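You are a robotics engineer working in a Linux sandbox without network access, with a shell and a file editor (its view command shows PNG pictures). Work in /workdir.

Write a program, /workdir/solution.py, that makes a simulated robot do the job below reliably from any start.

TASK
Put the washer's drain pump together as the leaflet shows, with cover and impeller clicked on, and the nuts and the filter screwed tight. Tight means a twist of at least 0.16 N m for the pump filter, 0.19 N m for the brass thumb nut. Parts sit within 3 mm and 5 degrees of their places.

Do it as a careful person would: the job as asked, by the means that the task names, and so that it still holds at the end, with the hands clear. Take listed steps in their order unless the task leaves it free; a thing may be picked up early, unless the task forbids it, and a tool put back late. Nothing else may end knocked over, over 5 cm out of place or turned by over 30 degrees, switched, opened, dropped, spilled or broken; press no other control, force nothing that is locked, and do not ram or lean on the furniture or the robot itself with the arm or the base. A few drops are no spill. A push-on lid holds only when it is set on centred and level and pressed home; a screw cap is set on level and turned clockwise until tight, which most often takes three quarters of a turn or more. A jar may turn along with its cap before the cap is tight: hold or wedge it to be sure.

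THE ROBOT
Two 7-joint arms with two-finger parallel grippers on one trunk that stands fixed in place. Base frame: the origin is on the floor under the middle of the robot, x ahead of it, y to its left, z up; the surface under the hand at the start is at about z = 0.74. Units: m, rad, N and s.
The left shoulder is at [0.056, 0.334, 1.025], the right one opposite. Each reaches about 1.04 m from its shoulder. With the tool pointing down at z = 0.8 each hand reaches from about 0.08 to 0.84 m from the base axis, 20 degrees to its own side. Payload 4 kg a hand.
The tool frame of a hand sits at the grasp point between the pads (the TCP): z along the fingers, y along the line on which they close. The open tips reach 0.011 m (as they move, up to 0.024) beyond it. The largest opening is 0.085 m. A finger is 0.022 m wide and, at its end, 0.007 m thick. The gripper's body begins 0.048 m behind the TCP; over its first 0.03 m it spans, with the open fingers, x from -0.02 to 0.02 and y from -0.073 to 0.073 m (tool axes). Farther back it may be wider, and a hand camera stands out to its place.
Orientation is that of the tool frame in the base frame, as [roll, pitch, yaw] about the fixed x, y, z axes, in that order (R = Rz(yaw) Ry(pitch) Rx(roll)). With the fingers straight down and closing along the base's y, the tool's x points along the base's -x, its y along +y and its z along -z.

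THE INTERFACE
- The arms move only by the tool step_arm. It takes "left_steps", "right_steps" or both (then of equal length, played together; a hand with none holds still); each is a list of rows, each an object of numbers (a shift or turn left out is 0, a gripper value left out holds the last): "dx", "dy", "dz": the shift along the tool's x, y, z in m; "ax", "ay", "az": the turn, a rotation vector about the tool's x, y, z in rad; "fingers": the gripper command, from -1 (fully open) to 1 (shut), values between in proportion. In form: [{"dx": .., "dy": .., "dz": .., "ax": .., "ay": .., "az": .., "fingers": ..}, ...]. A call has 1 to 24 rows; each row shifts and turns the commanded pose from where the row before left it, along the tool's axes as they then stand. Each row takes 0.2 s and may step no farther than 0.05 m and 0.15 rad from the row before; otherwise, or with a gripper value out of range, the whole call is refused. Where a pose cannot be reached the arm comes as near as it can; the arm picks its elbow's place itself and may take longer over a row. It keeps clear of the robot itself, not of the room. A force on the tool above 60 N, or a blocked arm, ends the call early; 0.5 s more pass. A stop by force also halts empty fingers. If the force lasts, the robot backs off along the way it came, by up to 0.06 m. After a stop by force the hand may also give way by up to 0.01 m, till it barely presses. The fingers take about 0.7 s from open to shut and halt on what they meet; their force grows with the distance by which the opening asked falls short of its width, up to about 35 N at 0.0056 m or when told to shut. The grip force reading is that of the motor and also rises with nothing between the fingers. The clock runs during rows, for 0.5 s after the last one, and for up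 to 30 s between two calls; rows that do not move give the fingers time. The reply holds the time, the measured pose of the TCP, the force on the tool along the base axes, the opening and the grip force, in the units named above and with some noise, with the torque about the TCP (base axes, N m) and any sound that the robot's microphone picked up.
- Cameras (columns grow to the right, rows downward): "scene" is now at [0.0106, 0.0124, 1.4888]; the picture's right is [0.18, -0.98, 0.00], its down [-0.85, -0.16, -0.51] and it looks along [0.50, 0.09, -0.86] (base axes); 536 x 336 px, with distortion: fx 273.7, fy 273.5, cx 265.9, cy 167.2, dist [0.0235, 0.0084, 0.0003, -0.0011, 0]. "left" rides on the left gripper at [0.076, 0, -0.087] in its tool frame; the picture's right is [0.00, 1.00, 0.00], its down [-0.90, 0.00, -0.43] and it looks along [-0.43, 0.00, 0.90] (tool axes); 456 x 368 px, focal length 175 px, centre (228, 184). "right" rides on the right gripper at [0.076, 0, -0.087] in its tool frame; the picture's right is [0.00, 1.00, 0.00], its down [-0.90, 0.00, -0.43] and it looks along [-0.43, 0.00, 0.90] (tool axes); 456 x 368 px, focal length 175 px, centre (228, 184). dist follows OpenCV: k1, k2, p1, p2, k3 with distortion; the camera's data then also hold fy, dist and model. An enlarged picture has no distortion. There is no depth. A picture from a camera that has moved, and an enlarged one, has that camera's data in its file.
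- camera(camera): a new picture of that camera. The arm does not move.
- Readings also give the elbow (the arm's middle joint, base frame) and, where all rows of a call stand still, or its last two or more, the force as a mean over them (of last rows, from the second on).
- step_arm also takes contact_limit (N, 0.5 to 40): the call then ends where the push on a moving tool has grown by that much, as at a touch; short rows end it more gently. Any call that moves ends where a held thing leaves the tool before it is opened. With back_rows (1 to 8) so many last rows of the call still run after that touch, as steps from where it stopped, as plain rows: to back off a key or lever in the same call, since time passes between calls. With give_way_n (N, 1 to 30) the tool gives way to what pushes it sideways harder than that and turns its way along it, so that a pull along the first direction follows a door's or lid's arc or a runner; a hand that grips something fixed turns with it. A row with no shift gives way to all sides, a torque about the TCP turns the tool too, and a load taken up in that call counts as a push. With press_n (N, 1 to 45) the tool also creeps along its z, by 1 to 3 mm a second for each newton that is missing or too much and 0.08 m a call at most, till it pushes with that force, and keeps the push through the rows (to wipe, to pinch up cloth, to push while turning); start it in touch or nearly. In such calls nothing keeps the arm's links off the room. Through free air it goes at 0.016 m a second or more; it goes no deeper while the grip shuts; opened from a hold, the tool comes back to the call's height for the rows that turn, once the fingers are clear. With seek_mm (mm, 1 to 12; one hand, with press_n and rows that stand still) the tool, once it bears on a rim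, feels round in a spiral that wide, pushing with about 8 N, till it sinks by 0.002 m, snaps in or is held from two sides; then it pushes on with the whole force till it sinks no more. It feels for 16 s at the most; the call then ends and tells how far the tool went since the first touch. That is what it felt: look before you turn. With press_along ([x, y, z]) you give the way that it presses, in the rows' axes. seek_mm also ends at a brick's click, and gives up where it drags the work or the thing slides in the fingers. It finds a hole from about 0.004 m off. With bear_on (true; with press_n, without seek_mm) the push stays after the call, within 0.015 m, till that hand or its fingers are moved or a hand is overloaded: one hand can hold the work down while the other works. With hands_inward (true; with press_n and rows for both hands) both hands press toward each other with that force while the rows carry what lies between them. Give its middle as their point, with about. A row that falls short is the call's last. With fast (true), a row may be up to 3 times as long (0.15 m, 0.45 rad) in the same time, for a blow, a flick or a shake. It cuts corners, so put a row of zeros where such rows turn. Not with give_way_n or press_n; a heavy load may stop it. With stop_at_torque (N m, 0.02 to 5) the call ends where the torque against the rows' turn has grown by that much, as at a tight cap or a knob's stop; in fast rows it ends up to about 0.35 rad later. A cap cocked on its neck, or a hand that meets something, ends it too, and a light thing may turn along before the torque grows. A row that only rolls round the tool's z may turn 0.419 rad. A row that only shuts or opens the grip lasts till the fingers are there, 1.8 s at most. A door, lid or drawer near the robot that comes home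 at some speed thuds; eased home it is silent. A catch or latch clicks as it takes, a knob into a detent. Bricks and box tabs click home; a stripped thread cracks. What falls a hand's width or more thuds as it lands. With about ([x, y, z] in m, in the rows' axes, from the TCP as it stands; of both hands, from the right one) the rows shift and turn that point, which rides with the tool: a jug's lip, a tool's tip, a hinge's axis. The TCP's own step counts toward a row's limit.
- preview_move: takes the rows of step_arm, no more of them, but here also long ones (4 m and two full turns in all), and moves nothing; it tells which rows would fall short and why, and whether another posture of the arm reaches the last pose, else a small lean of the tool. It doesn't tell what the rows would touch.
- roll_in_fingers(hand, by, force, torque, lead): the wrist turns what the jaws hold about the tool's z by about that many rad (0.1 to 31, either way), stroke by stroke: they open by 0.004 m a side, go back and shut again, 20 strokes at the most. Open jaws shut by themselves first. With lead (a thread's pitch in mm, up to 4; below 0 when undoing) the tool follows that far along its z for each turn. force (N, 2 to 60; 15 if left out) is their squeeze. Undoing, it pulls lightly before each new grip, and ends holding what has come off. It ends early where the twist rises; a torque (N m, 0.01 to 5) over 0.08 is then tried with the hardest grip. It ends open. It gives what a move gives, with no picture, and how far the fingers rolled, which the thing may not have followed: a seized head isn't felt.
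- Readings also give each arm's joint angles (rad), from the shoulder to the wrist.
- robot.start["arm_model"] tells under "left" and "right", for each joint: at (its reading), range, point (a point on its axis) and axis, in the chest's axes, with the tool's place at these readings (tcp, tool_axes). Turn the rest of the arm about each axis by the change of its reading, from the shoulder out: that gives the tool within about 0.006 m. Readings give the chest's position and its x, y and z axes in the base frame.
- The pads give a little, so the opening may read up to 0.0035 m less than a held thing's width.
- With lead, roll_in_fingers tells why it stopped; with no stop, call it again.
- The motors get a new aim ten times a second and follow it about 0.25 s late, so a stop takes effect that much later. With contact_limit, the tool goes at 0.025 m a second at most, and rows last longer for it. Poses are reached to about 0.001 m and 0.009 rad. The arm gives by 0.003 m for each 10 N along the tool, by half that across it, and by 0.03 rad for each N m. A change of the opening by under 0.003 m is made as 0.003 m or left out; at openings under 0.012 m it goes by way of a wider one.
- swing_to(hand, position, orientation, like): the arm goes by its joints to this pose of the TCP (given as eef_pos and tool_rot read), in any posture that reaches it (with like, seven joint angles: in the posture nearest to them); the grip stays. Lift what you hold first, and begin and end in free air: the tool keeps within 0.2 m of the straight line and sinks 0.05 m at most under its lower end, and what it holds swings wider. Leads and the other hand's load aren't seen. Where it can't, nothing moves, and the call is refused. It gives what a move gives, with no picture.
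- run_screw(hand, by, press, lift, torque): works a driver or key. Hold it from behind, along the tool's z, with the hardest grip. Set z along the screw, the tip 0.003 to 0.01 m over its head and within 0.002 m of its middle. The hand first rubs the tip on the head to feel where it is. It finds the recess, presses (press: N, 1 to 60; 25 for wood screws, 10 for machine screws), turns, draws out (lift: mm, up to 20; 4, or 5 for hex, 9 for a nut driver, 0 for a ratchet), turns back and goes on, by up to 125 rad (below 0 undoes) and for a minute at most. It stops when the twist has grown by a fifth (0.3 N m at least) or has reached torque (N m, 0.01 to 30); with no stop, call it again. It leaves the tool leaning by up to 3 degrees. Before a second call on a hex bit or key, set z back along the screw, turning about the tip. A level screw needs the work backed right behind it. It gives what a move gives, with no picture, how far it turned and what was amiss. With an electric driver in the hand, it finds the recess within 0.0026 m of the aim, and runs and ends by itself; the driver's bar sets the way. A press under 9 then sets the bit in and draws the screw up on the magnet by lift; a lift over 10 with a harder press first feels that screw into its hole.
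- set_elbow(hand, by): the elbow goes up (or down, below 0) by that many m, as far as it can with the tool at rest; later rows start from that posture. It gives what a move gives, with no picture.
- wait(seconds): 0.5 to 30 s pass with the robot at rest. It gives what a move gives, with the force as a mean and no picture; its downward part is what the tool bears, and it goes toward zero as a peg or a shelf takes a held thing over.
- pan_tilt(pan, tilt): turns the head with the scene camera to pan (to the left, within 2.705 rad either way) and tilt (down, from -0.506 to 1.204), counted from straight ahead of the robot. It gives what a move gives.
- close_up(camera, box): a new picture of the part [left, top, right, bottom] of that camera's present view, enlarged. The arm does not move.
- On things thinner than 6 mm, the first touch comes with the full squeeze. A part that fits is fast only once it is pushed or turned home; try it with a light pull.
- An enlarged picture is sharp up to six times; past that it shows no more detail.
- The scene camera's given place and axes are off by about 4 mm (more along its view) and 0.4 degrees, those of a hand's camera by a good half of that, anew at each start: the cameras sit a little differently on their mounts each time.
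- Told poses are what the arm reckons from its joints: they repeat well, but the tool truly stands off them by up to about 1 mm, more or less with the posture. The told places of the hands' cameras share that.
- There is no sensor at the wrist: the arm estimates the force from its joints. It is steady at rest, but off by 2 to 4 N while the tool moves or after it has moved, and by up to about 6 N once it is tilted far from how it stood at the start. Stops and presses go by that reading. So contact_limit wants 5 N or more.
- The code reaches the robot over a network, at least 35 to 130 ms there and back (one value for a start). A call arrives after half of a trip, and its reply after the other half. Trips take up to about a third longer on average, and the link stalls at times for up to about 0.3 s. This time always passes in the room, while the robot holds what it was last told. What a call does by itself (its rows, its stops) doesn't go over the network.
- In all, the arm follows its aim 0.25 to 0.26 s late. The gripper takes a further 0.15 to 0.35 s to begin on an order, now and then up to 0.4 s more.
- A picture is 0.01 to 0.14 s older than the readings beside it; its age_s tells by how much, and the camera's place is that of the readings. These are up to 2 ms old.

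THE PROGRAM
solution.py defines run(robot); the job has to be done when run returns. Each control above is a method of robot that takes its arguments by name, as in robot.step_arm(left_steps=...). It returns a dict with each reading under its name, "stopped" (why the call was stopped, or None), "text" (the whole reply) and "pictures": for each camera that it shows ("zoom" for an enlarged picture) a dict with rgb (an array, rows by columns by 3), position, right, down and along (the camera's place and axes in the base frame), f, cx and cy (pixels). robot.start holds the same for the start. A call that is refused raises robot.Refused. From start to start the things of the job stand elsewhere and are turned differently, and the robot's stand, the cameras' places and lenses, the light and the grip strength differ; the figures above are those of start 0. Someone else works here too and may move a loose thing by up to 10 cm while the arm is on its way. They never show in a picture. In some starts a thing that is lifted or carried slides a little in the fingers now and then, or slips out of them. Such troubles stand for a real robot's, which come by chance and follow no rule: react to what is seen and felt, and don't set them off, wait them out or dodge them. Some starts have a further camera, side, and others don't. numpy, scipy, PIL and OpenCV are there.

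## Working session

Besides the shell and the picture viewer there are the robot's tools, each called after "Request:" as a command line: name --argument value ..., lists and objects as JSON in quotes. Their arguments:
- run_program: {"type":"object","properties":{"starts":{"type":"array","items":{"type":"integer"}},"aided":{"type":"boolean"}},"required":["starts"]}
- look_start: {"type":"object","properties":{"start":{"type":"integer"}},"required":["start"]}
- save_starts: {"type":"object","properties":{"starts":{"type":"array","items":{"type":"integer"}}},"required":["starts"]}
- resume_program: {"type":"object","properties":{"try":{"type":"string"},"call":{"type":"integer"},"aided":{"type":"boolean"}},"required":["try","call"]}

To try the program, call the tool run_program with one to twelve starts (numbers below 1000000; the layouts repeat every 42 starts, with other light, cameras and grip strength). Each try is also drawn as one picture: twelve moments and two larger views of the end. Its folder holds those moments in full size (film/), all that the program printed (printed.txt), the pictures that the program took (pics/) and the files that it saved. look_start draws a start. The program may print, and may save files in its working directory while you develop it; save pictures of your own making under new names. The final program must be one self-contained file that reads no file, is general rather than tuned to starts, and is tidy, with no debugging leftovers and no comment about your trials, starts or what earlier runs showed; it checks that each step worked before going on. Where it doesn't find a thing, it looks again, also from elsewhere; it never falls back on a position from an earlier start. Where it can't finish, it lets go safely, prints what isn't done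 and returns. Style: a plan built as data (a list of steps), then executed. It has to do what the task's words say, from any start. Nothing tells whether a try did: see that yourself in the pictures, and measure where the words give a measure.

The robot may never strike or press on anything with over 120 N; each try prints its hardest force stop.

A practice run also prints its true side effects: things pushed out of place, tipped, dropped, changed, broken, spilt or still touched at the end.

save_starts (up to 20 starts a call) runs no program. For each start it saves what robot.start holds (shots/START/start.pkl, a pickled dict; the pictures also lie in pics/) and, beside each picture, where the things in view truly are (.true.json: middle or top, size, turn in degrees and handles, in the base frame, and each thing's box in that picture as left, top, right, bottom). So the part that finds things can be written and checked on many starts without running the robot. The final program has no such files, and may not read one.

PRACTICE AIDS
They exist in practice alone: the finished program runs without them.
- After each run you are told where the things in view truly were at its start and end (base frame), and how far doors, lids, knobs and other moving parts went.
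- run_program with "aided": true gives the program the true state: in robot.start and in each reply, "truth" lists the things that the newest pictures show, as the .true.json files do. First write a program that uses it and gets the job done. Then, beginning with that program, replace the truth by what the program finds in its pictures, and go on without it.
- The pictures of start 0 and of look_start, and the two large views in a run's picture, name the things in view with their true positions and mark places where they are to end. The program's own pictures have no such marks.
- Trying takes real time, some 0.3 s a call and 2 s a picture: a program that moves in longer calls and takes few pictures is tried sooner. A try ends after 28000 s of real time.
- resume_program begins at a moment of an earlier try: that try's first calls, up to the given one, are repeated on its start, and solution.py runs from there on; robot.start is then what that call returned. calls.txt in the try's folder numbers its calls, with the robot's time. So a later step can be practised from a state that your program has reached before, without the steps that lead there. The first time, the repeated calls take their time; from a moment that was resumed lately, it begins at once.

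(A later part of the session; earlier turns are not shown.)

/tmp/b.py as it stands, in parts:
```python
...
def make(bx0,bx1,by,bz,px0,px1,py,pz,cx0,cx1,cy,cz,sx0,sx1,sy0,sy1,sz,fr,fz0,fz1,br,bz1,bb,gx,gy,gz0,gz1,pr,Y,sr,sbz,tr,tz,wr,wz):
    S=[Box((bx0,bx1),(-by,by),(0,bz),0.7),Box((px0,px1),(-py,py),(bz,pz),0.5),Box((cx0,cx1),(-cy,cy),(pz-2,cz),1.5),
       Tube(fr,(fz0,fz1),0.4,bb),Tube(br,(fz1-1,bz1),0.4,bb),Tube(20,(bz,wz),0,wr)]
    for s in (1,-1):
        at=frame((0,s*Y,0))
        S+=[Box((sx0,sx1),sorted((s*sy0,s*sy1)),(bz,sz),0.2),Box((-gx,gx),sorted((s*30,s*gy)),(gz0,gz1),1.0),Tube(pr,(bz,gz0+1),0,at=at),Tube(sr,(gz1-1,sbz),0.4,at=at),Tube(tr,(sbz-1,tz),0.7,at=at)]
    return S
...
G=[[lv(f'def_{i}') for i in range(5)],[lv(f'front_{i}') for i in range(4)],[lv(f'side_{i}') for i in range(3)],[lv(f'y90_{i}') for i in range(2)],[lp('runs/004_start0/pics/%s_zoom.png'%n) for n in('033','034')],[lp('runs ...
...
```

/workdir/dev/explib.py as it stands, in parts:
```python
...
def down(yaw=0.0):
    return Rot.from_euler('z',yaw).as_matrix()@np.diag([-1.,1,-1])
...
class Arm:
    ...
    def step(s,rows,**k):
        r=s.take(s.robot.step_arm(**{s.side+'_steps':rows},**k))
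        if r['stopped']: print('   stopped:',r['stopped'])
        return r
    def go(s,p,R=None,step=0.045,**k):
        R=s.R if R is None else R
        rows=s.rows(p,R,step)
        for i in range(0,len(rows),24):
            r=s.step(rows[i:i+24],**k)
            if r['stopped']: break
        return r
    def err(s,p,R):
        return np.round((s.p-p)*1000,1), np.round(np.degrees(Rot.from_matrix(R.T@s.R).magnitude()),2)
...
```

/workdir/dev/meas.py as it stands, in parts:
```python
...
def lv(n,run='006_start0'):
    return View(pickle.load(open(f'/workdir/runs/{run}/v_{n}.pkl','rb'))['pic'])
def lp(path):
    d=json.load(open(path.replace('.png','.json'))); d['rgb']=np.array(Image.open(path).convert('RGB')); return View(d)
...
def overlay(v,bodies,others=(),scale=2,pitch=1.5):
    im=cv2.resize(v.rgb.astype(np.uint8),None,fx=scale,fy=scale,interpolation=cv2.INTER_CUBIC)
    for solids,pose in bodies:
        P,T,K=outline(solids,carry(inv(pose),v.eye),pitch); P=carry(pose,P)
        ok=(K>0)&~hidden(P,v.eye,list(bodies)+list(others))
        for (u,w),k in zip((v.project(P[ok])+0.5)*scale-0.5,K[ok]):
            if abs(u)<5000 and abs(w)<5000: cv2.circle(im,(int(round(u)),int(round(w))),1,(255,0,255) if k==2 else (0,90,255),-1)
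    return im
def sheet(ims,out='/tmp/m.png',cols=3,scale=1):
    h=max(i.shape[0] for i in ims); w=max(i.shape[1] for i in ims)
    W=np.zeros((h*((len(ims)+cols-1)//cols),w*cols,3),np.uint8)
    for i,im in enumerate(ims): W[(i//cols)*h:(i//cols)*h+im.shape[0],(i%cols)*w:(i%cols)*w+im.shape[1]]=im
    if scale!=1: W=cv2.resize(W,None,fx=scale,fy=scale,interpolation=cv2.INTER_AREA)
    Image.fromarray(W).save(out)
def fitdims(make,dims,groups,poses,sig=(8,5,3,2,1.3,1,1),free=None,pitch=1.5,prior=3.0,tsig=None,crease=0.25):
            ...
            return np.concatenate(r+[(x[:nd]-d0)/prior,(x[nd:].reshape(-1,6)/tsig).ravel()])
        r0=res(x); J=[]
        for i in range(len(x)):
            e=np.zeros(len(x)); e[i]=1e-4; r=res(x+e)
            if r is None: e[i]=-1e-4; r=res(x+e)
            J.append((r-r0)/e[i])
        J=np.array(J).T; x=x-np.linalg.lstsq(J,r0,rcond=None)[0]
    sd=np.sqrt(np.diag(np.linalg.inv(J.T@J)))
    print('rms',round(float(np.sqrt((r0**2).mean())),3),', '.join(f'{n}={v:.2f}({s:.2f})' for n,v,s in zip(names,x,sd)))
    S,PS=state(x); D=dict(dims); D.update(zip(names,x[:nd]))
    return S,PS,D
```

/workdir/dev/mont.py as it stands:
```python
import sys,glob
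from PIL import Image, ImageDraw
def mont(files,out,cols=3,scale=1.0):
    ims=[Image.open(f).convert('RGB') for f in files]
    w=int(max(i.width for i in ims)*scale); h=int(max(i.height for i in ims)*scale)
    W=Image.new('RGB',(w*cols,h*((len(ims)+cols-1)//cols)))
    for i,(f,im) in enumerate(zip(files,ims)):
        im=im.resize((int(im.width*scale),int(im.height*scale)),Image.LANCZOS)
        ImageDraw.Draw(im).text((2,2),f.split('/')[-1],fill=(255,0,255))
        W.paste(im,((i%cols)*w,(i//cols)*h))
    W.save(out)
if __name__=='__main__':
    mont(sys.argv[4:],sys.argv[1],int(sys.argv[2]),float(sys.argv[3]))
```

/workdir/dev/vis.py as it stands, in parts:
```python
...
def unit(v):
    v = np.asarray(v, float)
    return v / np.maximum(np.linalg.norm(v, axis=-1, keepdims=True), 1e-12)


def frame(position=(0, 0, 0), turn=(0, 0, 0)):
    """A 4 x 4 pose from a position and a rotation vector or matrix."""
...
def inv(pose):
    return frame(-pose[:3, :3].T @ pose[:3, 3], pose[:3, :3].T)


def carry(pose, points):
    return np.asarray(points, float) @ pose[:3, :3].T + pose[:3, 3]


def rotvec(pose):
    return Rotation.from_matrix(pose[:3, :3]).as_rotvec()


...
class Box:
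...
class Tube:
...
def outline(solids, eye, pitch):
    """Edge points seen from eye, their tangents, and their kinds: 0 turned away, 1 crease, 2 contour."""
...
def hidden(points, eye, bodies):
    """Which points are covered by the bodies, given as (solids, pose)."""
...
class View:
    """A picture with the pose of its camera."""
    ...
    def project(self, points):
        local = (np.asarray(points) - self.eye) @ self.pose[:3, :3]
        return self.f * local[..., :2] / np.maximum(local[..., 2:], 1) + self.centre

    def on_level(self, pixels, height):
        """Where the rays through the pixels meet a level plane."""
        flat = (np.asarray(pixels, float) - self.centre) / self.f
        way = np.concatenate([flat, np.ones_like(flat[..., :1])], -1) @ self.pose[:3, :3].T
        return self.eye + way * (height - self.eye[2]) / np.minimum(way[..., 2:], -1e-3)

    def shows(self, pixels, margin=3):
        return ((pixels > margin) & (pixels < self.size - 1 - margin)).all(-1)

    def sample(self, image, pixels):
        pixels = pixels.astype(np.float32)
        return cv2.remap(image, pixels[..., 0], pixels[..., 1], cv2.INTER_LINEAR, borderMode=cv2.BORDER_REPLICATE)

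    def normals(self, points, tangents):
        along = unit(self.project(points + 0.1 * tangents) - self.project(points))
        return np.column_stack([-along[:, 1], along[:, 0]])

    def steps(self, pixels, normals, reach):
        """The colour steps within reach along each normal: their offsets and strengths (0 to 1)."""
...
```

View /tmp/m.png

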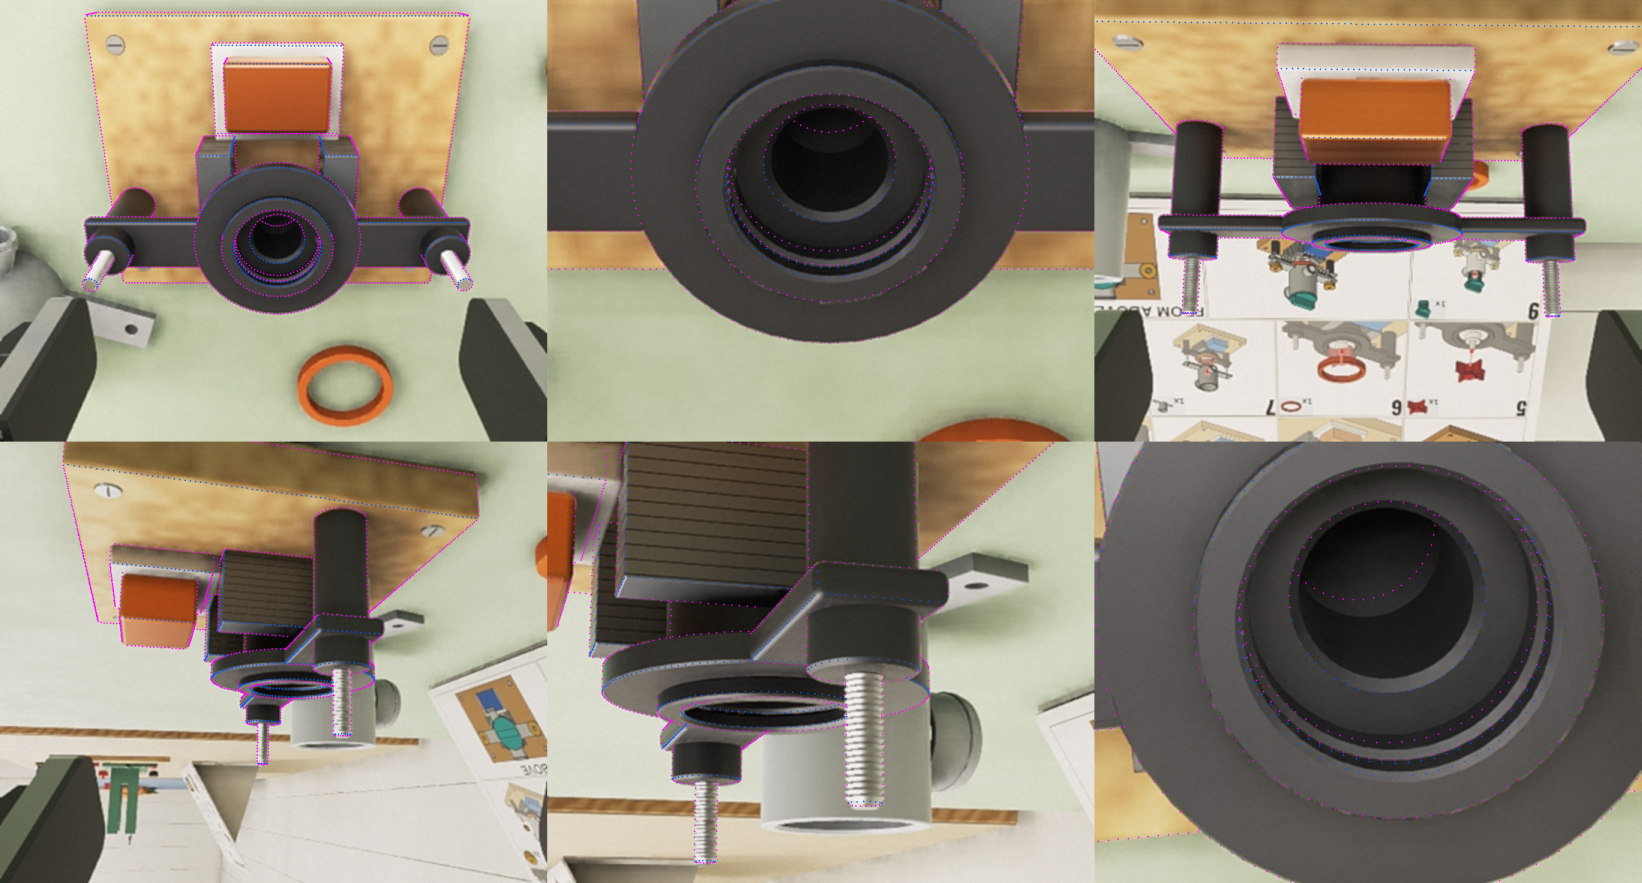

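```bash
cd /workdir; cat >> dev/meas.py <<'EOF'

def bundle(make,dims,groups,pose,cam=np.zeros(6),sig=(5,3,2,1.3,1),free=None,pitch=2.0,prior=1.0,crease=0.25,gs=0.35,camsig=1.0,psig=(5,5,5,0.003,0.003,0.2),reps=1):
    names=list(dims if free is None else free); d0=np.array([dims[n] for n in names],float); nd=len(names)
    x=np.r_[d0,np.zeros(12+6*len(groups))]
    pr=np.r_[[prior]*nd,psig,np.array([3,3,3,.005,.005,.005])*camsig,[gs,gs,gs,gs/400,gs/400,gs/400]*len(groups)]; x0=x.copy()
    F=lambda v:frame(v[:3],v[3:])
    def state(x,gis=None):
        D=dict(dims); D.update(zip(names,x[:nd])); S=make(**D); out={}
        C=F(cam+x[nd+6:nd+12])
        for gi,g in enumerate(groups):
            ps=pose@F(x[nd:nd+6])@F(x[nd+12+6*gi:nd+18+6*gi])
            # equivalent pose for uncorrected camera
            ps=g[0].told@inv(C)@inv(g[0].told)@ps
            if gis is None or gi in gis:
                P,T,K=outline(S,carry(inv(ps),g[0].eye),pitch)
                out[gi]=(ps,carry(ps,P),T@ps[:3,:3].T,K)
        return S,out,D
    for s in np.repeat(sig,reps):
        S,O,D=state(x); obs=[]
        for gi,g in enumerate(groups):
            ps,P,T,K=O[gi]; vis=(K>0)&~hidden(P,g[0].eye,[(S,ps)]+getattr(g[0],'others',[]))
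            for v in g:
                uv=v.project(P); ok=vis&v.shows(uv)
                if not ok.any(): continue
                n=v.normals(P[ok],T[ok]); o,st=v.steps(uv[ok],n,int(3*s)+1)
                w=st*np.exp(-0.5*(o/s)**2); tot=w.sum(1)
                tgt=(w*o).sum(1)/np.maximum(tot,1e-9); wt=tot/(tot+0.15)*np.where(K[ok]==2,1,crease)
                obs.append((gi,v,ok,n,(uv[ok]*n).sum(1)+tgt,np.sqrt(wt)/s))
        def res(x,gis=None):
            O2=dict(O); O2.update(state(x,gis)[1]); r=[]
            for gi,v,ok,n,t,w in obs:
                P=O2[gi][1]
                if len(P)!=len(ok): return None
                r.append(((v.project(P[ok])*n).sum(1)-t)*w)
            return np.concatenate(r+[(x-x0)/pr])
        r0=res(x); J=[]
        for i in range(len(x)):
            gis=None if i<nd+12 else [(i-nd-12)//6]
            e=np.zeros(len(x)); e[i]=1e-5; r=res(x+e,gis)
            if r is None: e[i]=-1e-5; r=res(x+e,gis)
            J.append((r-r0)/e[i])
        J=np.array(J).T; x=x-np.linalg.solve(J.T@J,J.T@r0)
    sd=np.sqrt(np.diag(np.linalg.inv(J.T@J)))
    print('rms',round(float(np.sqrt((r0**2).mean())),3),', '.join(f'{n}={v:.2f}({s:.2f})' for n,v,s in zip(names,x,sd)))
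    S,O,D=state(x); pose=pose@F(x[nd:nd+6]); cam=cam+x[nd+6:nd+12]
    print('pose',pose[:3,3],np.degrees(rotvec(pose)),'cam',cam[:3],np.degrees(cam[3:]),'sd',sd[nd+6:nd+9],np.degrees(sd[nd+9:nd+12]))
    print('groups',x[nd+12:].reshape(-1,6)[:,:3].tolist().__repr__() if 0 else np.round(x[nd+12:].reshape(-1,6)[:,:3],2).tolist())
    return S,[O[i][0] for i in range(len(groups))],D,pose,cam
EOF
cat > /tmp/b2.py <<'EOF'
exec(open('/tmp/b.py').read().split("P=[frame")[0])
D=pickle.load(open('/tmp/baseD.pkl','rb')); D={k:v*1.012 for k,v in D.items()}
G.append([lp('runs/004_start0/pics/%s_zoom.png'%n) for n in('037','038')]); G.append([lp('runs/004_start0/pics/040_zoom.png')])
S,P,D,pose,cam=bundle(make,D,G,frame((601,20.5,740)),free=[],sig=(14,10,7,5,4,3),psig=(5,5,0.5,.002,.002,.2))
S,P,D,pose,cam=bundle(make,D,G,pose,cam,sig=(4,3,2,1.5,1.2,1),psig=(5,5,0.5,.002,.002,.2))
pickle.dump((D,pose,cam),open('/tmp/baseD2.pkl','wb'))
EOF
time python3 /tmp/b2.py
```

```text
rms 0.24 
pose [601.05  20.28 740.37] [ 0.12 -0.04  0.1 ] cam [-1.27  0.68 -0.64] [-0.24  0.22  0.  ] sd [0.31 0.29 0.24] [0.05 0.06 0.06]
groups [[-0.04, 0.04, 0.17], [-0.04, -0.18, -0.04], [0.06, -0.31, -0.07], [0.03, 0.29, 0.13], [-0.11, 0.2, 0.1], [0.13, 0.08, -0.2], [-0.07, 0.03, 0.1], [0.04, -0.14, -0.01]]
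rms 0.467 bx0=-84.25(0.18), bx1=44.35(0.10), by=79.00(0.17), bz=17.53(0.09), px0=-73.53(0.16), px1=-36.98(0.08), py=26.89(0.06), pz=25.21(0.11), cx0=-69.32(0.15), cx1=-41.91(0.09), cy=20.68(0.05), cz=43.33(0.12), sx0=-33.74(0.07), sx1=17.33(0.15), sy0=19.00(0.05), sy1=32.85(0.07), sz=45.34(0.12), fr=33.66(0.07), fz0=53.56(0.13), fz1=59.34(0.14), br=22.34(0.05), bz1=63.02(0.15), bb=17.35(0.04), gx=10.55(0.03), gy=77.19(0.17), gz0=53.68(0.13), gz1=59.18(0.14), pr=8.59(0.02), Y=66.70(0.14), sr=8.82(0.03), sbz=68.02(0.16), tr=2.73(0.02), tz=88.99(0.20), wr=11.41(0.03), wz=53.91(0.15)
pose [600.91  20.32 739.89] [0.09 0.01 0.13] cam [-1.36  1.23  1.35] [-0.18  0.28 -0.06] sd [0.25 0.26 0.53] [0.03 0.04 0.04]
groups [[0.01, 0.09, 0.3], [-0.32, -0.15, -0.1], [0.14, 0.07, -0.04], [0.12, 0.19, 0.31], [-0.27, -0.05, -0.64], [0.22, -0.05, -0.05], [0.12, 0.02, 0.09], [-0.02, -0.12, -0.1]]
real	0m21.590s
user	0m22.562s
sys	0m0.142s
```

```bash
cd /workdir; cat > /tmp/b3.py <<'EOF'
exec(open('/tmp/b2.py').read().split("S,P,D,pose,cam=bundle")[0])
D,pose,cam=pickle.load(open('/tmp/baseD2.pkl','rb')); D={k:v*1.0115 for k,v in D.items()}; D['by']=80; D['gy']=78
S,P,D,pose,cam=bundle(make,D,G,pose,cam,free=[k for k in D if k not in('by','gy')],sig=(8,5,3,2,1.5,1.2,1),psig=(5,5,0.3,.002,.002,.2))
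pickle.dump((D,pose,cam),open('/tmp/baseD3.pkl','wb'))
z=lambda n:[lp('runs/004_start0/pics/%s_zoom.png'%n)]
ims=[]
def part(name,make,D,G,c,yaw=0,fix=(),cam=cam,camsig=0.01,psig=(3,3,0.3,.001,.001,.1),R=None,**k):
    print('==',name); p=frame(c,(0,0,np.radians(yaw)) if R is None else R)
    S,P,D,pose,cam=bundle(make,D,G,p,cam,free=[],sig=(14,10,7,5),camsig=camsig,psig=psig,pitch=1,**k)
    S,P,D,pose,cam=bundle(make,D,G,pose,cam,free=[k for k in D if k not in fix],sig=(6,4,3,2,1.5,1.2,1),camsig=camsig,psig=psig,pitch=1,**k)
    for g,p in zip(G,P): ims.append(overlay(g[0],[(S,p)]))
    return cam
part('rotor',lambda r,h,sr,H:[Tube(r,(0,h),0.6),Tube(sr,(h-1,H),0.6)],dict(r=10,h=25,sr=3,H=55),[z('003'),z('006')],(456,262,740),fix=['H'])
part('imp',lambda r,h,t,L,z0,z1:[Tube(r,(0,h),0.3),Box((-L,L),(-t,t),(z0,z1),0.3),Box((-t,t),(-L,L),(z0,z1),0.3)],dict(r=7.5,h=17,t=1.3,L=19,z0=0,z1=15),[z('008'),z('011')],(526,276,740),-65)
part('nut',lambda r,h,b,z0,r2:[Tube(r,(z0,h),0.3,b),Tube(r2,(0,z0+1),0.3)],dict(r=12.2,h=14,b=3.2,z0=3,r2=9),[z('013'),z('016')],(537,154,740))
part('guide',lambda r,h,b,r2,H:[Tube(r,(0,h),0.4,3.3),Tube(r2,(h-1,H),0.4,b)],dict(r=16,h=5,b=3.4,r2=8.5,H=16),[z('018'),z('021')],(395,22,740))
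part('cover',lambda a,b,h:[Box((-a,a),(-b,b),(0,h),0.5)],dict(a=24.5,b=17.5,h=22),[z('023'),z('026')],(415,-90,740),-98)
part('ring',lambda r,b,h:[Tube(r,(0,h),0.3,b)],dict(r=29,b=23,h=9),[[lv('side_3')],[lv('y90_2')],[lv('def_0')]],(727,61,740))
sheet(ims[:12],cols=4,scale=0.45)
EOF
time python3 /tmp/b3.py | grep -v "^groups"
```

```text
rms 0.458 bx0=-85.27(0.04), bx1=44.84(0.04), bz=17.82(0.09), px0=-74.37(0.04), px1=-37.47(0.04), py=27.17(0.03), pz=25.86(0.10), cx0=-70.13(0.04), cx1=-42.38(0.03), cy=20.93(0.02), cz=43.94(0.09), sx0=-34.11(0.03), sx1=18.10(0.15), sy0=19.25(0.03), sy1=33.27(0.02), sz=45.95(0.09), fr=34.07(0.01), fz0=54.32(0.09), fz1=60.08(0.09), br=22.48(0.02), bz1=64.22(0.09), bb=17.75(0.01), gx=10.65(0.02), gz0=54.43(0.09), gz1=60.02(0.09), pr=8.70(0.02), Y=67.52(0.02), sr=8.92(0.02), sbz=68.92(0.09), tr=2.64(0.02), tz=90.31(0.10), wr=11.56(0.02), wz=54.60(0.12)
pose [601.    20.27 739.62] [ 0.06 -0.02  0.15] cam [-1.41  1.46 -1.5 ] [-0.18  0.28 -0.09] sd [0.25 0.24 0.22] [0.03 0.04 0.04]
== rotor
rms 0.233 
pose [457.49 262.58 739.81] [-0.01  0.   -0.04] cam [-1.41  1.46 -1.5 ] [-0.18  0.28 -0.09] sd [0.03 0.03 0.03] [0. 0. 0.]
rms 0.352 r=9.96(0.03), h=24.03(0.09), sr=3.08(0.02)
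pose [457.93 262.56 739.66] [-0.01 -0.03 -0.09] cam [-1.41  1.46 -1.5 ] [-0.18  0.28 -0.09] sd [0.03 0.03 0.03] [0. 0. 0.]
== imp
rms 0.219 
pose [526.82 276.36 739.85] [  0.    -0.   -64.92] cam [-1.41  1.46 -1.5 ] [-0.18  0.28 -0.09] sd [0.03 0.03 0.03] [0. 0. 0.]
rms 0.335 r=7.61(0.03), h=16.18(0.12), t=1.50(0.02), L=19.01(0.05), z0=-0.16(0.11), z1=14.59(0.10)
pose [527.12 276.39 739.97] [ -0.01  -0.   -64.74] cam [-1.41  1.46 -1.5 ] [-0.18  0.28 -0.09] sd [0.03 0.03 0.03] [0. 0. 0.]
== nut
rms 0.221 
pose [538.28 154.26 739.75] [-0.    0.    0.08] cam [-1.41  1.46 -1.5 ] [-0.18  0.28 -0.09] sd [0.03 0.03 0.03] [0. 0. 0.]
rms 0.559 r=12.24(0.03), h=13.32(0.20), b=3.21(0.06), z0=3.97(0.20), r2=8.79(0.21)
pose [537.91 154.2  739.65] [-0.   -0.02  0.02] cam [-1.41  1.46 -1.5 ] [-0.18  0.28 -0.09] sd [0.03 0.03 0.03] [0. 0. 0.]
== guide
rms 0.235 
pose [395.86  22.28 739.96] [ 0.   -0.01 -0.02] cam [-1.41  1.46 -1.49] [-0.18  0.28 -0.09] sd [0.03 0.03 0.03] [0. 0. 0.]
rms 0.362 r=16.21(0.04), h=5.31(0.09), b=3.30(0.04), r2=8.56(0.03), H=15.48(0.08)
pose [395.9   22.28 739.79] [ 0.02 -0.04 -0.05] cam [-1.41  1.46 -1.49] [-0.18  0.28 -0.09] sd [0.03 0.03 0.03] [0. 0. 0.]
== cover
rms 0.153 
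pose [415.84 -90.31 739.74] [  0.   -0.  -98.3] cam [-1.41  1.46 -1.49] [-0.18  0.28 -0.09] sd [0.03 0.03 0.03] [0. 0. 0.]
rms 0.235 a=24.65(0.05), b=17.63(0.04), h=21.78(0.07)
pose [416.02 -90.24 739.53] [  0.06  -0.01 -98.21] cam [-1.41  1.46 -1.49] [-0.18  0.28 -0.09] sd [0.03 0.03 0.03] [0. 0. 0.]
== ring
rms 0.242 
pose [728.67  62.47 739.39] [ 0.01  0.   -0.01] cam [-1.41  1.47 -1.5 ] [-0.18  0.28 -0.09] sd [0.03 0.03 0.03] [0. 0. 0.]
rms 0.335 r=28.92(0.04), b=23.30(0.03), h=8.32(0.04)
pose [728.91  62.51 739.59] [ 0.02 -0.06  0.01] cam [-1.41  1.46 -1.5 ] [-0.18  0.28 -0.09] sd [0.03 0.03 0.03] [0. 0. 0.]
real	0m20.723s
user	0m21.524s
sys	0m0.177s
```

View /tmp/m.png

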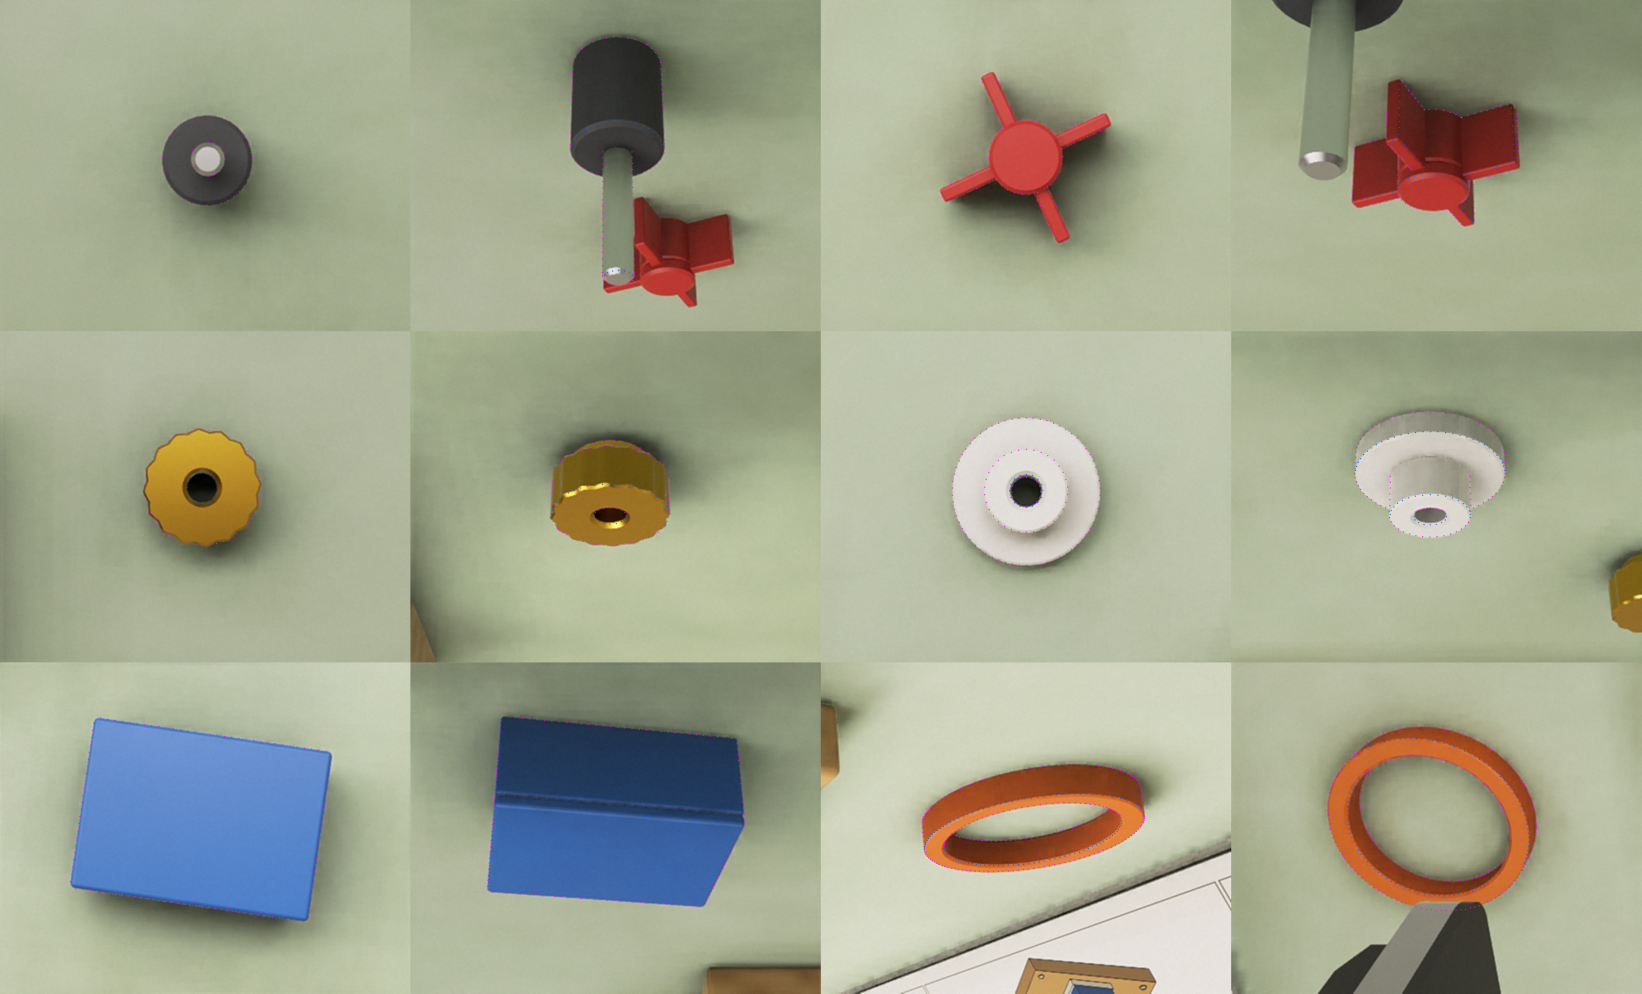

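```bash
cd /workdir; cat > /tmp/b4.py <<'EOF'
import sys; sys.path.insert(0,'dev')
from meas import *
np.set_printoptions(precision=2,suppress=True)
z=lambda n:[lp('runs/004_start0/pics/%s_zoom.png'%n)]
ims=[]
def part(name,make,D,G,p,fix=(),cam=np.zeros(6),camsig=0.5,psig=(3,3,0.3,.001,.001,.1),prior=1.0,**k):
    print('==',name)
    S,P,D,pose,cam=bundle(make,D,G,p,cam,free=[],sig=(20,14,10,7,5),camsig=camsig,psig=psig,pitch=1,**k)
    for i in range(2):
        S,P,D,pose,cam=bundle(make,D,G,pose,cam,free=[k for k in D if k not in fix],sig=(8,6,4,3,2,1.5,1.2,1),camsig=camsig,psig=psig,pitch=1,prior=prior,**k)
    for g,p in zip(G,P): ims.append(overlay(g[0],[(S,p)],pitch=1))
    return cam
def filt(cr,cz,nr,nz,pr,pz,fa,fb,H,m0,m1):
    return [Tube(cr,(0,cz+1),0.3),Tube(nr,(cz,nz+1),0.5),Tube(pr,(nz,pz),0.7),Box((-fa,fa),(-fb,fb),(pz-2,H),1.5)]
FG=[[lv(n)] for n in('ftop_0','fa_0','fb_0','fc_0')]+[z('046'),z('049')]
v=FG[0][0]
a=v.on_level([145/.9,(405-331)/.9],775); b=v.on_level([250/.9,(612-331)/.9],760); print(a,b)
ax=unit(a-b); ax=np.r_[unit(ax[:2])*np.sin(np.radians(79)),np.cos(np.radians(79))]
best=None
xx=unit(np.cross(ax,Z)); 
R=np.column_stack([xx,np.cross(ax,xx),ax])@Rotation.from_rotvec([0,0,np.radians(float(sys.argv[1]))]).as_matrix()
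p=frame(np.array([340,-180,766])-35*ax,R)
cam=part('filter',filt,dict(cr=20,cz=37,nr=22.5,nz=48,pr=29,pz=54,fa=23,fb=6,H=70,m0=0,m1=0),FG,p,fix=['H','m0','m1'],psig=(3,3,1,.05,.05,.4))
def hous(r,b,H,ew,L,eh,Y,hr,orr,ol,oy,oz,ir,il,iz):
    S=[Tube(r,(0,H),0.5,b),Tube(orr,(20,ol),0.5,at=frame((0,oy,oz),(0,-np.pi/2,0))),Tube(ir,(20,il),0.5,at=frame((0,0,iz),(0,np.pi/2,0)))]
    for s in(1,-1): S+=[Box((-ew,ew),sorted((s*23,s*L)),(0,eh),0.3),Tube(hr,(eh-0.05,eh+0.05),at=frame((0,s*Y,0)))]
    return S
HG=[[lv('hfront_0')],[lv('hside_0')]]
p=frame((660,-125,740),(0,0,np.radians(-19)))
part('housing',hous,dict(r=27,b=22.5,H=72,ew=11,L=78,eh=4,Y=67.5,hr=3.5,orr=10,ol=46,oy=10,oz=20,ir=16,il=46,iz=45),HG,p,fix=['H','L'],cam=cam,camsig=0.05)
sheet(ims,cols=4,scale=0.45)
EOF
time python3 /tmp/b4.py -60 | grep -v "^groups"
```

```text
[ 315.86 -196.09  775.  ] [ 373.98 -166.79  760.  ]
== filter
rms 0.382 
pose [ 370.69 -164.05  754.84] [ -3.8  -80.9   48.52] cam [ 1.15 -1.08 -8.21] [-0.04  0.16  0.03] sd [0.47 0.51 0.54] [0.12 0.12 0.14]
rms 0.513 cr=19.84(0.02), cz=34.86(0.04), nr=22.21(0.03), nz=46.42(0.04), pr=28.95(0.03), pz=52.26(0.03), fa=22.18(0.10), fb=5.92(0.07)
pose [ 370.76 -164.44  758.6 ] [ -6.84 -82.54  51.1 ] cam [ 1.75 -0.69 -6.18] [-0.19  0.06 -0.04] sd [0.34 0.34 0.46] [0.06 0.08 0.12]
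rms 0.505 cr=19.83(0.02), cz=34.87(0.04), nr=22.15(0.03), nz=46.49(0.04), pr=28.97(0.03), pz=52.18(0.03), fa=21.66(0.10), fb=4.85(0.07)
pose [ 370.73 -164.43  758.58] [-10.06 -82.69  54.82] cam [ 2.   -1.22 -6.02] [-0.33 -0.   -0.1 ] sd [0.34 0.34 0.46] [0.06 0.08 0.12]
== housing
rms 0.345 
pose [ 661.4  -126.9   739.59] [ -0.03  -0.02 -18.59] cam [ 1.96 -1.1  -6.01] [-0.34 -0.   -0.1 ] sd [0.15 0.14 0.15] [0.01 0.01 0.01]
rms 0.478 r=28.17(0.04), b=22.76(0.07), ew=11.06(0.04), eh=5.85(0.07), Y=67.37(0.13), hr=3.15(0.10), orr=8.78(0.08), ol=42.84(0.11), oy=9.46(0.17), oz=20.42(0.16), ir=15.66(0.07), il=46.65(0.10), iz=41.88(0.09)
pose [ 661.3  -125.81  739.65] [ -0.08  -0.21 -19.07] cam [ 2.06 -1.1  -5.96] [-0.33  0.   -0.09] sd [0.14 0.14 0.14] [0.01 0.01 0.01]
rms 0.443 r=28.15(0.04), b=22.75(0.07), ew=11.06(0.04), eh=5.83(0.07), Y=67.34(0.13), hr=3.15(0.10), orr=7.65(0.09), ol=42.48(0.11), oy=8.77(0.17), oz=19.51(0.18), ir=17.04(0.07), il=46.26(0.09), iz=40.50(0.08)
pose [ 661.26 -125.79  739.69] [ -0.1   -0.31 -19.1 ] cam [ 2.15 -1.08 -5.9 ] [-0.33  0.01 -0.09] sd [0.14 0.14 0.14] [0.01 0.01 0.01]
real	0m9.348s
user	0m10.946s
sys	0m0.093s
```

View /tmp/m.png

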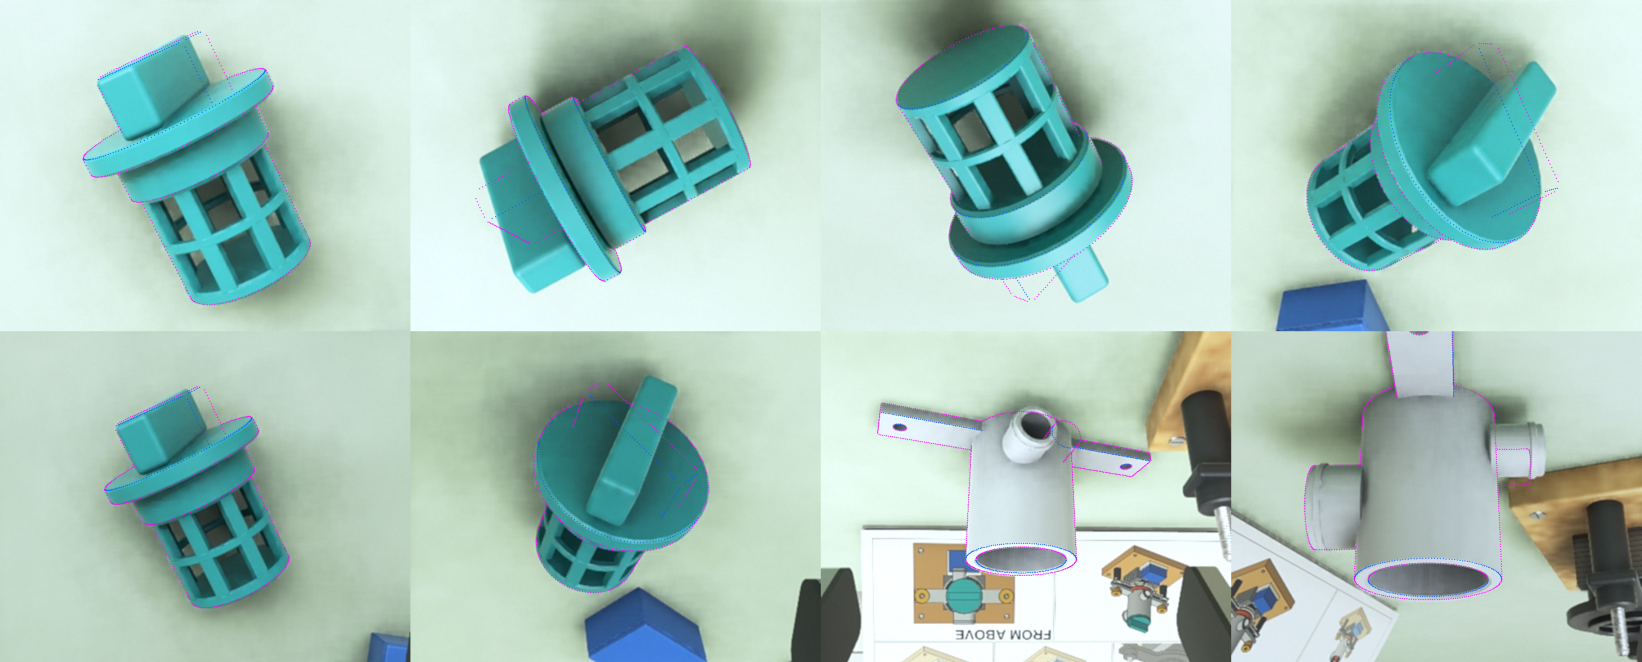

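```bash
cd /workdir; sed -i 's/orr=10,ol=46,oy=10,oz=20,ir=16,il=46,iz=45/orr=10,ol=46,oy=-10,oz=16,ir=16.5,il=46,iz=41/; s/cr=20,cz=37,nr=22.5,nz=48,pr=29,pz=54,fa=23,fb=6/cr=20,cz=35,nr=22.2,nz=46.4,pr=29,pz=52.3,fa=24,fb=6/' /tmp/b4.py; python3 /tmp/b4.py -115 | grep -v "^groups"
cat > /tmp/b5.py <<'EOF'
import sys; sys.path.insert(0,'dev')
from meas import *
np.set_printoptions(precision=2,suppress=True)
D,pose,cam=pickle.load(open('/tmp/baseD3.pkl','rb'))
ims=[]
for n,s in(('fing_1',1),('fing_-1',-1)):
    d=pickle.load(open(f'runs/006_start0/v_{n}.pkl','rb')); r=d['r']
    tool=frame(np.array(r['left_eef_pos'])*1000,Rotation.from_euler('xyz',r['left_tool_rot']).as_matrix())
    v=View(d['pic'],frame(cam[:3],cam[3:])); v.pose=inv(tool)@v.pose; print(v.pose)
    # rectify onto the inner face
    xs=np.arange(-16,16,0.05); zs=np.arange(-30,16,0.05)
    P=np.stack(np.broadcast_arrays(xs[None,:],s*42.55,zs[:,None]),-1)
    im=v.sample(v.rgb,v.project(P)).astype(np.uint8).copy()
    for x in(-11,0,11): cv2.line(im,(int((x+16)*20),0),(int((x+16)*20),2000),(255,0,255),1)
    for z in(-26.5,0,11): cv2.line(im,(0,int((z+30)*20)),(2000,int((z+30)*20)),(255,0,255),1)
    ims.append(im)
sheet(ims,'/tmp/m2.png',cols=2,scale=0.7)
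EOF
python3 /tmp/b5.py
```

```text
[ 315.86 -196.09  775.  ] [ 373.98 -166.79  760.  ]
== filter
rms 0.307 
pose [ 370.15 -164.38  756.1 ] [ 32.18 -71.7    3.07] cam [ 1.54 -0.82 -6.48] [-0.03  0.11  0.07] sd [0.45 0.49 0.53] [0.11 0.12 0.13]
rms 0.522 cr=19.78(0.02), cz=34.73(0.03), nr=22.10(0.03), nz=46.31(0.03), pr=28.86(0.03), pz=52.07(0.03), fa=24.79(0.06), fb=6.04(0.02)
pose [ 370.55 -164.47  758.24] [ 32.24 -72.47   3.64] cam [ 1.59 -0.61 -5.17] [-0.12  0.11 -0.07] sd [0.3  0.33 0.45] [0.05 0.07 0.1 ]
rms 0.522 cr=19.78(0.02), cz=34.77(0.03), nr=22.10(0.03), nz=46.36(0.03), pr=28.88(0.03), pz=52.04(0.03), fa=24.79(0.06), fb=6.04(0.02)
pose [ 370.51 -164.4   758.19] [ 32.31 -72.42   3.73] cam [ 1.52 -0.85 -5.11] [-0.18  0.13 -0.19] sd [0.3  0.33 0.45] [0.05 0.07 0.1 ]
== housing
rms 0.369 
pose [ 662.16 -125.54  739.51] [ -0.01  -0.   -19.37] cam [ 1.53 -0.74 -5.18] [-0.18  0.13 -0.19] sd [0.15 0.14 0.15] [0.01 0.01 0.01]
rms 0.467 r=28.16(0.04), b=22.76(0.07), ew=11.06(0.04), eh=5.82(0.07), Y=67.30(0.13), hr=3.15(0.10), orr=10.92(0.05), ol=43.67(0.11), oy=-7.55(0.11), oz=19.91(0.10), ir=17.06(0.07), il=46.22(0.09), iz=40.41(0.08)
pose [ 661.5  -125.51  739.36] [ -0.07  -0.18 -18.87] cam [ 1.62 -0.71 -5.19] [-0.18  0.14 -0.18] sd [0.14 0.14 0.14] [0.01 0.01 0.01]
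rms 0.446 r=28.15(0.04), b=22.73(0.07), ew=11.06(0.04), eh=5.80(0.07), Y=67.28(0.13), hr=3.15(0.10), orr=10.88(0.05), ol=41.10(0.08), oy=-7.51(0.11), oz=19.87(0.10), ir=17.06(0.07), il=46.22(0.09), iz=40.40(0.08)
pose [ 661.44 -125.47  739.3 ] [ -0.1   -0.29 -18.91] cam [ 1.7  -0.69 -5.18] [-0.17  0.14 -0.17] sd [0.14 0.14 0.14] [0.01 0.01 0.01]
[[  0.    -0.9   -0.43  74.33]
 [  1.     0.     0.01  -0.42]
 [ -0.    -0.43   0.9  -88.08]
 [  0.     0.     0.     1.  ]]
[[  0.    -0.9   -0.43  74.33]
 [  1.     0.     0.01  -0.42]
 [ -0.    -0.43   0.9  -88.08]
 [  0.     0.     0.     1.  ]]
```

View /tmp/m.png

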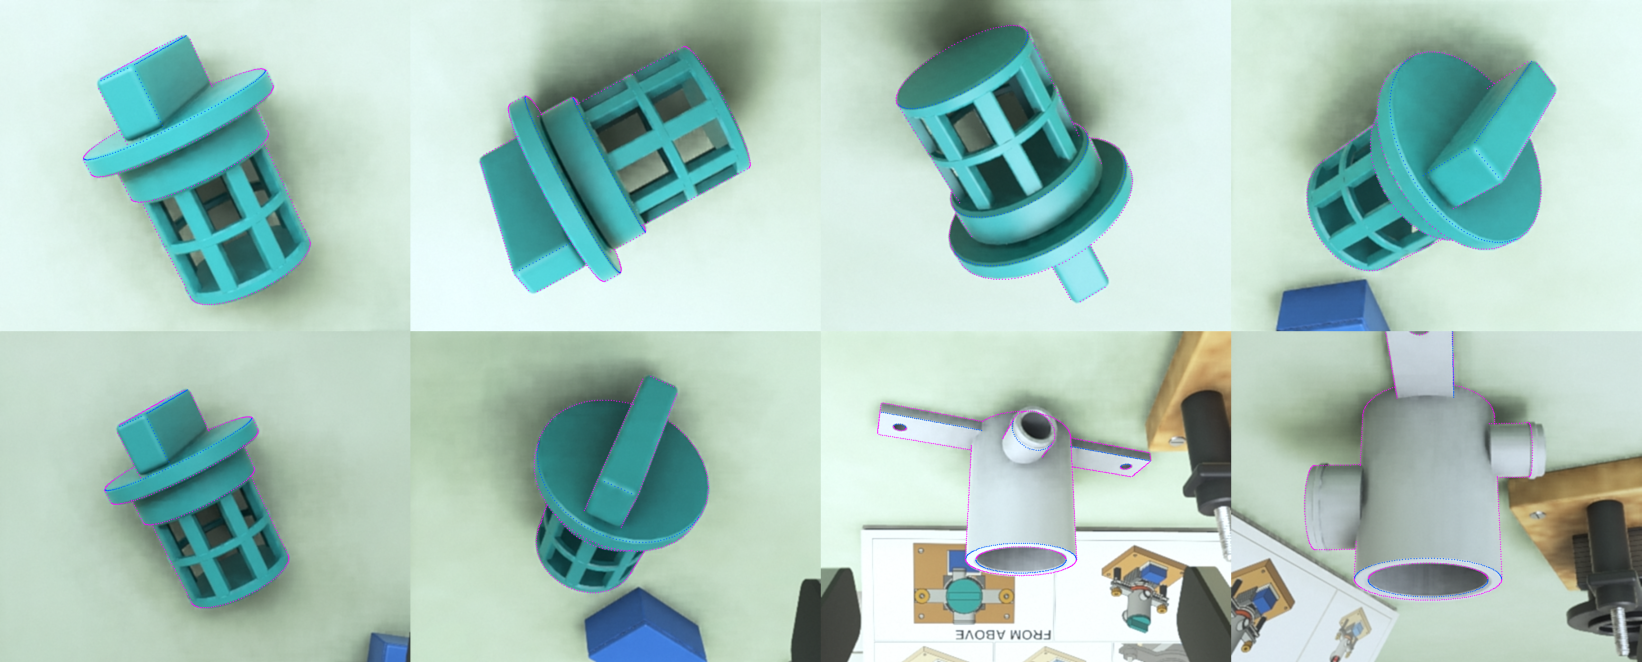

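View /tmp/m2.png

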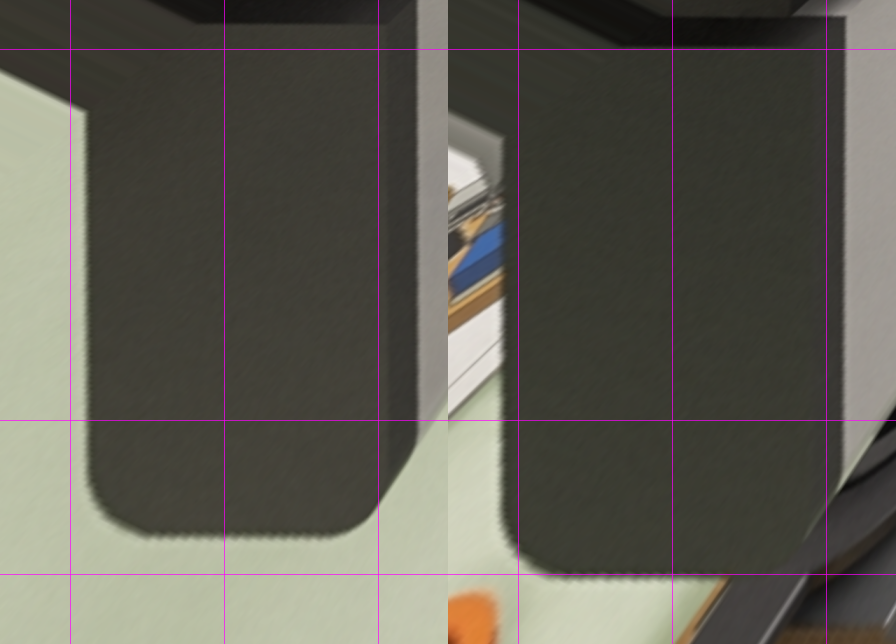

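```bash
cd /workdir
cat > dev/e5.py <<'EOF'
def run(robot):
    L=Arm(robot,'left'); rng=np.random.default_rng(0)
    R0=down(np.pi/2); p0=np.array([0.58,0.05,0.93])
    L.go(p0+[0,0,0.05],R0); print(L.q)
    # A: integrate
    for t in range(4):
        p=p0+rng.uniform(-0.01,0.01,3); out=[]
        for i in range(7):
            L.go(p,R0); out.append(str(L.err(p,R0)[0]))
        print('A',' '.join(out))
    # B: out and back with the command kept
    p=L.p.copy()
    for d in ([3,3,0],[3,-3,3],[-3,3,3],[0,0,3],[0,0,3],[-3,-3,0],[6,6,6],[6,6,6]):
        d=np.array(d)/1000
        L.step([dict(dx=d[0],dy=d[1],dz=-d[2]),{},dict(dx=-d[0],dy=-d[1],dz=d[2])]); print('B',d,L.err(p,R0),L.q)
    # C: slow descent
    p=L.p.copy()
    for i in range(14):
        L.step([dict(dz=0.0007)]); print('C',L.err(p,R0),L.q)
    p=L.p.copy()
    for i in range(5):
        L.step([dict(dz=0.002)]*3); print('D',L.err(p,R0),L.q)
    for i in range(4):
        L.step([dict(dz=-0.002)]*3,contact_limit=8); print('E',L.err(p,R0),L.f)
EOF
cat dev/explib.py dev/e5.py > solution.py
```

```text
(no output)
```

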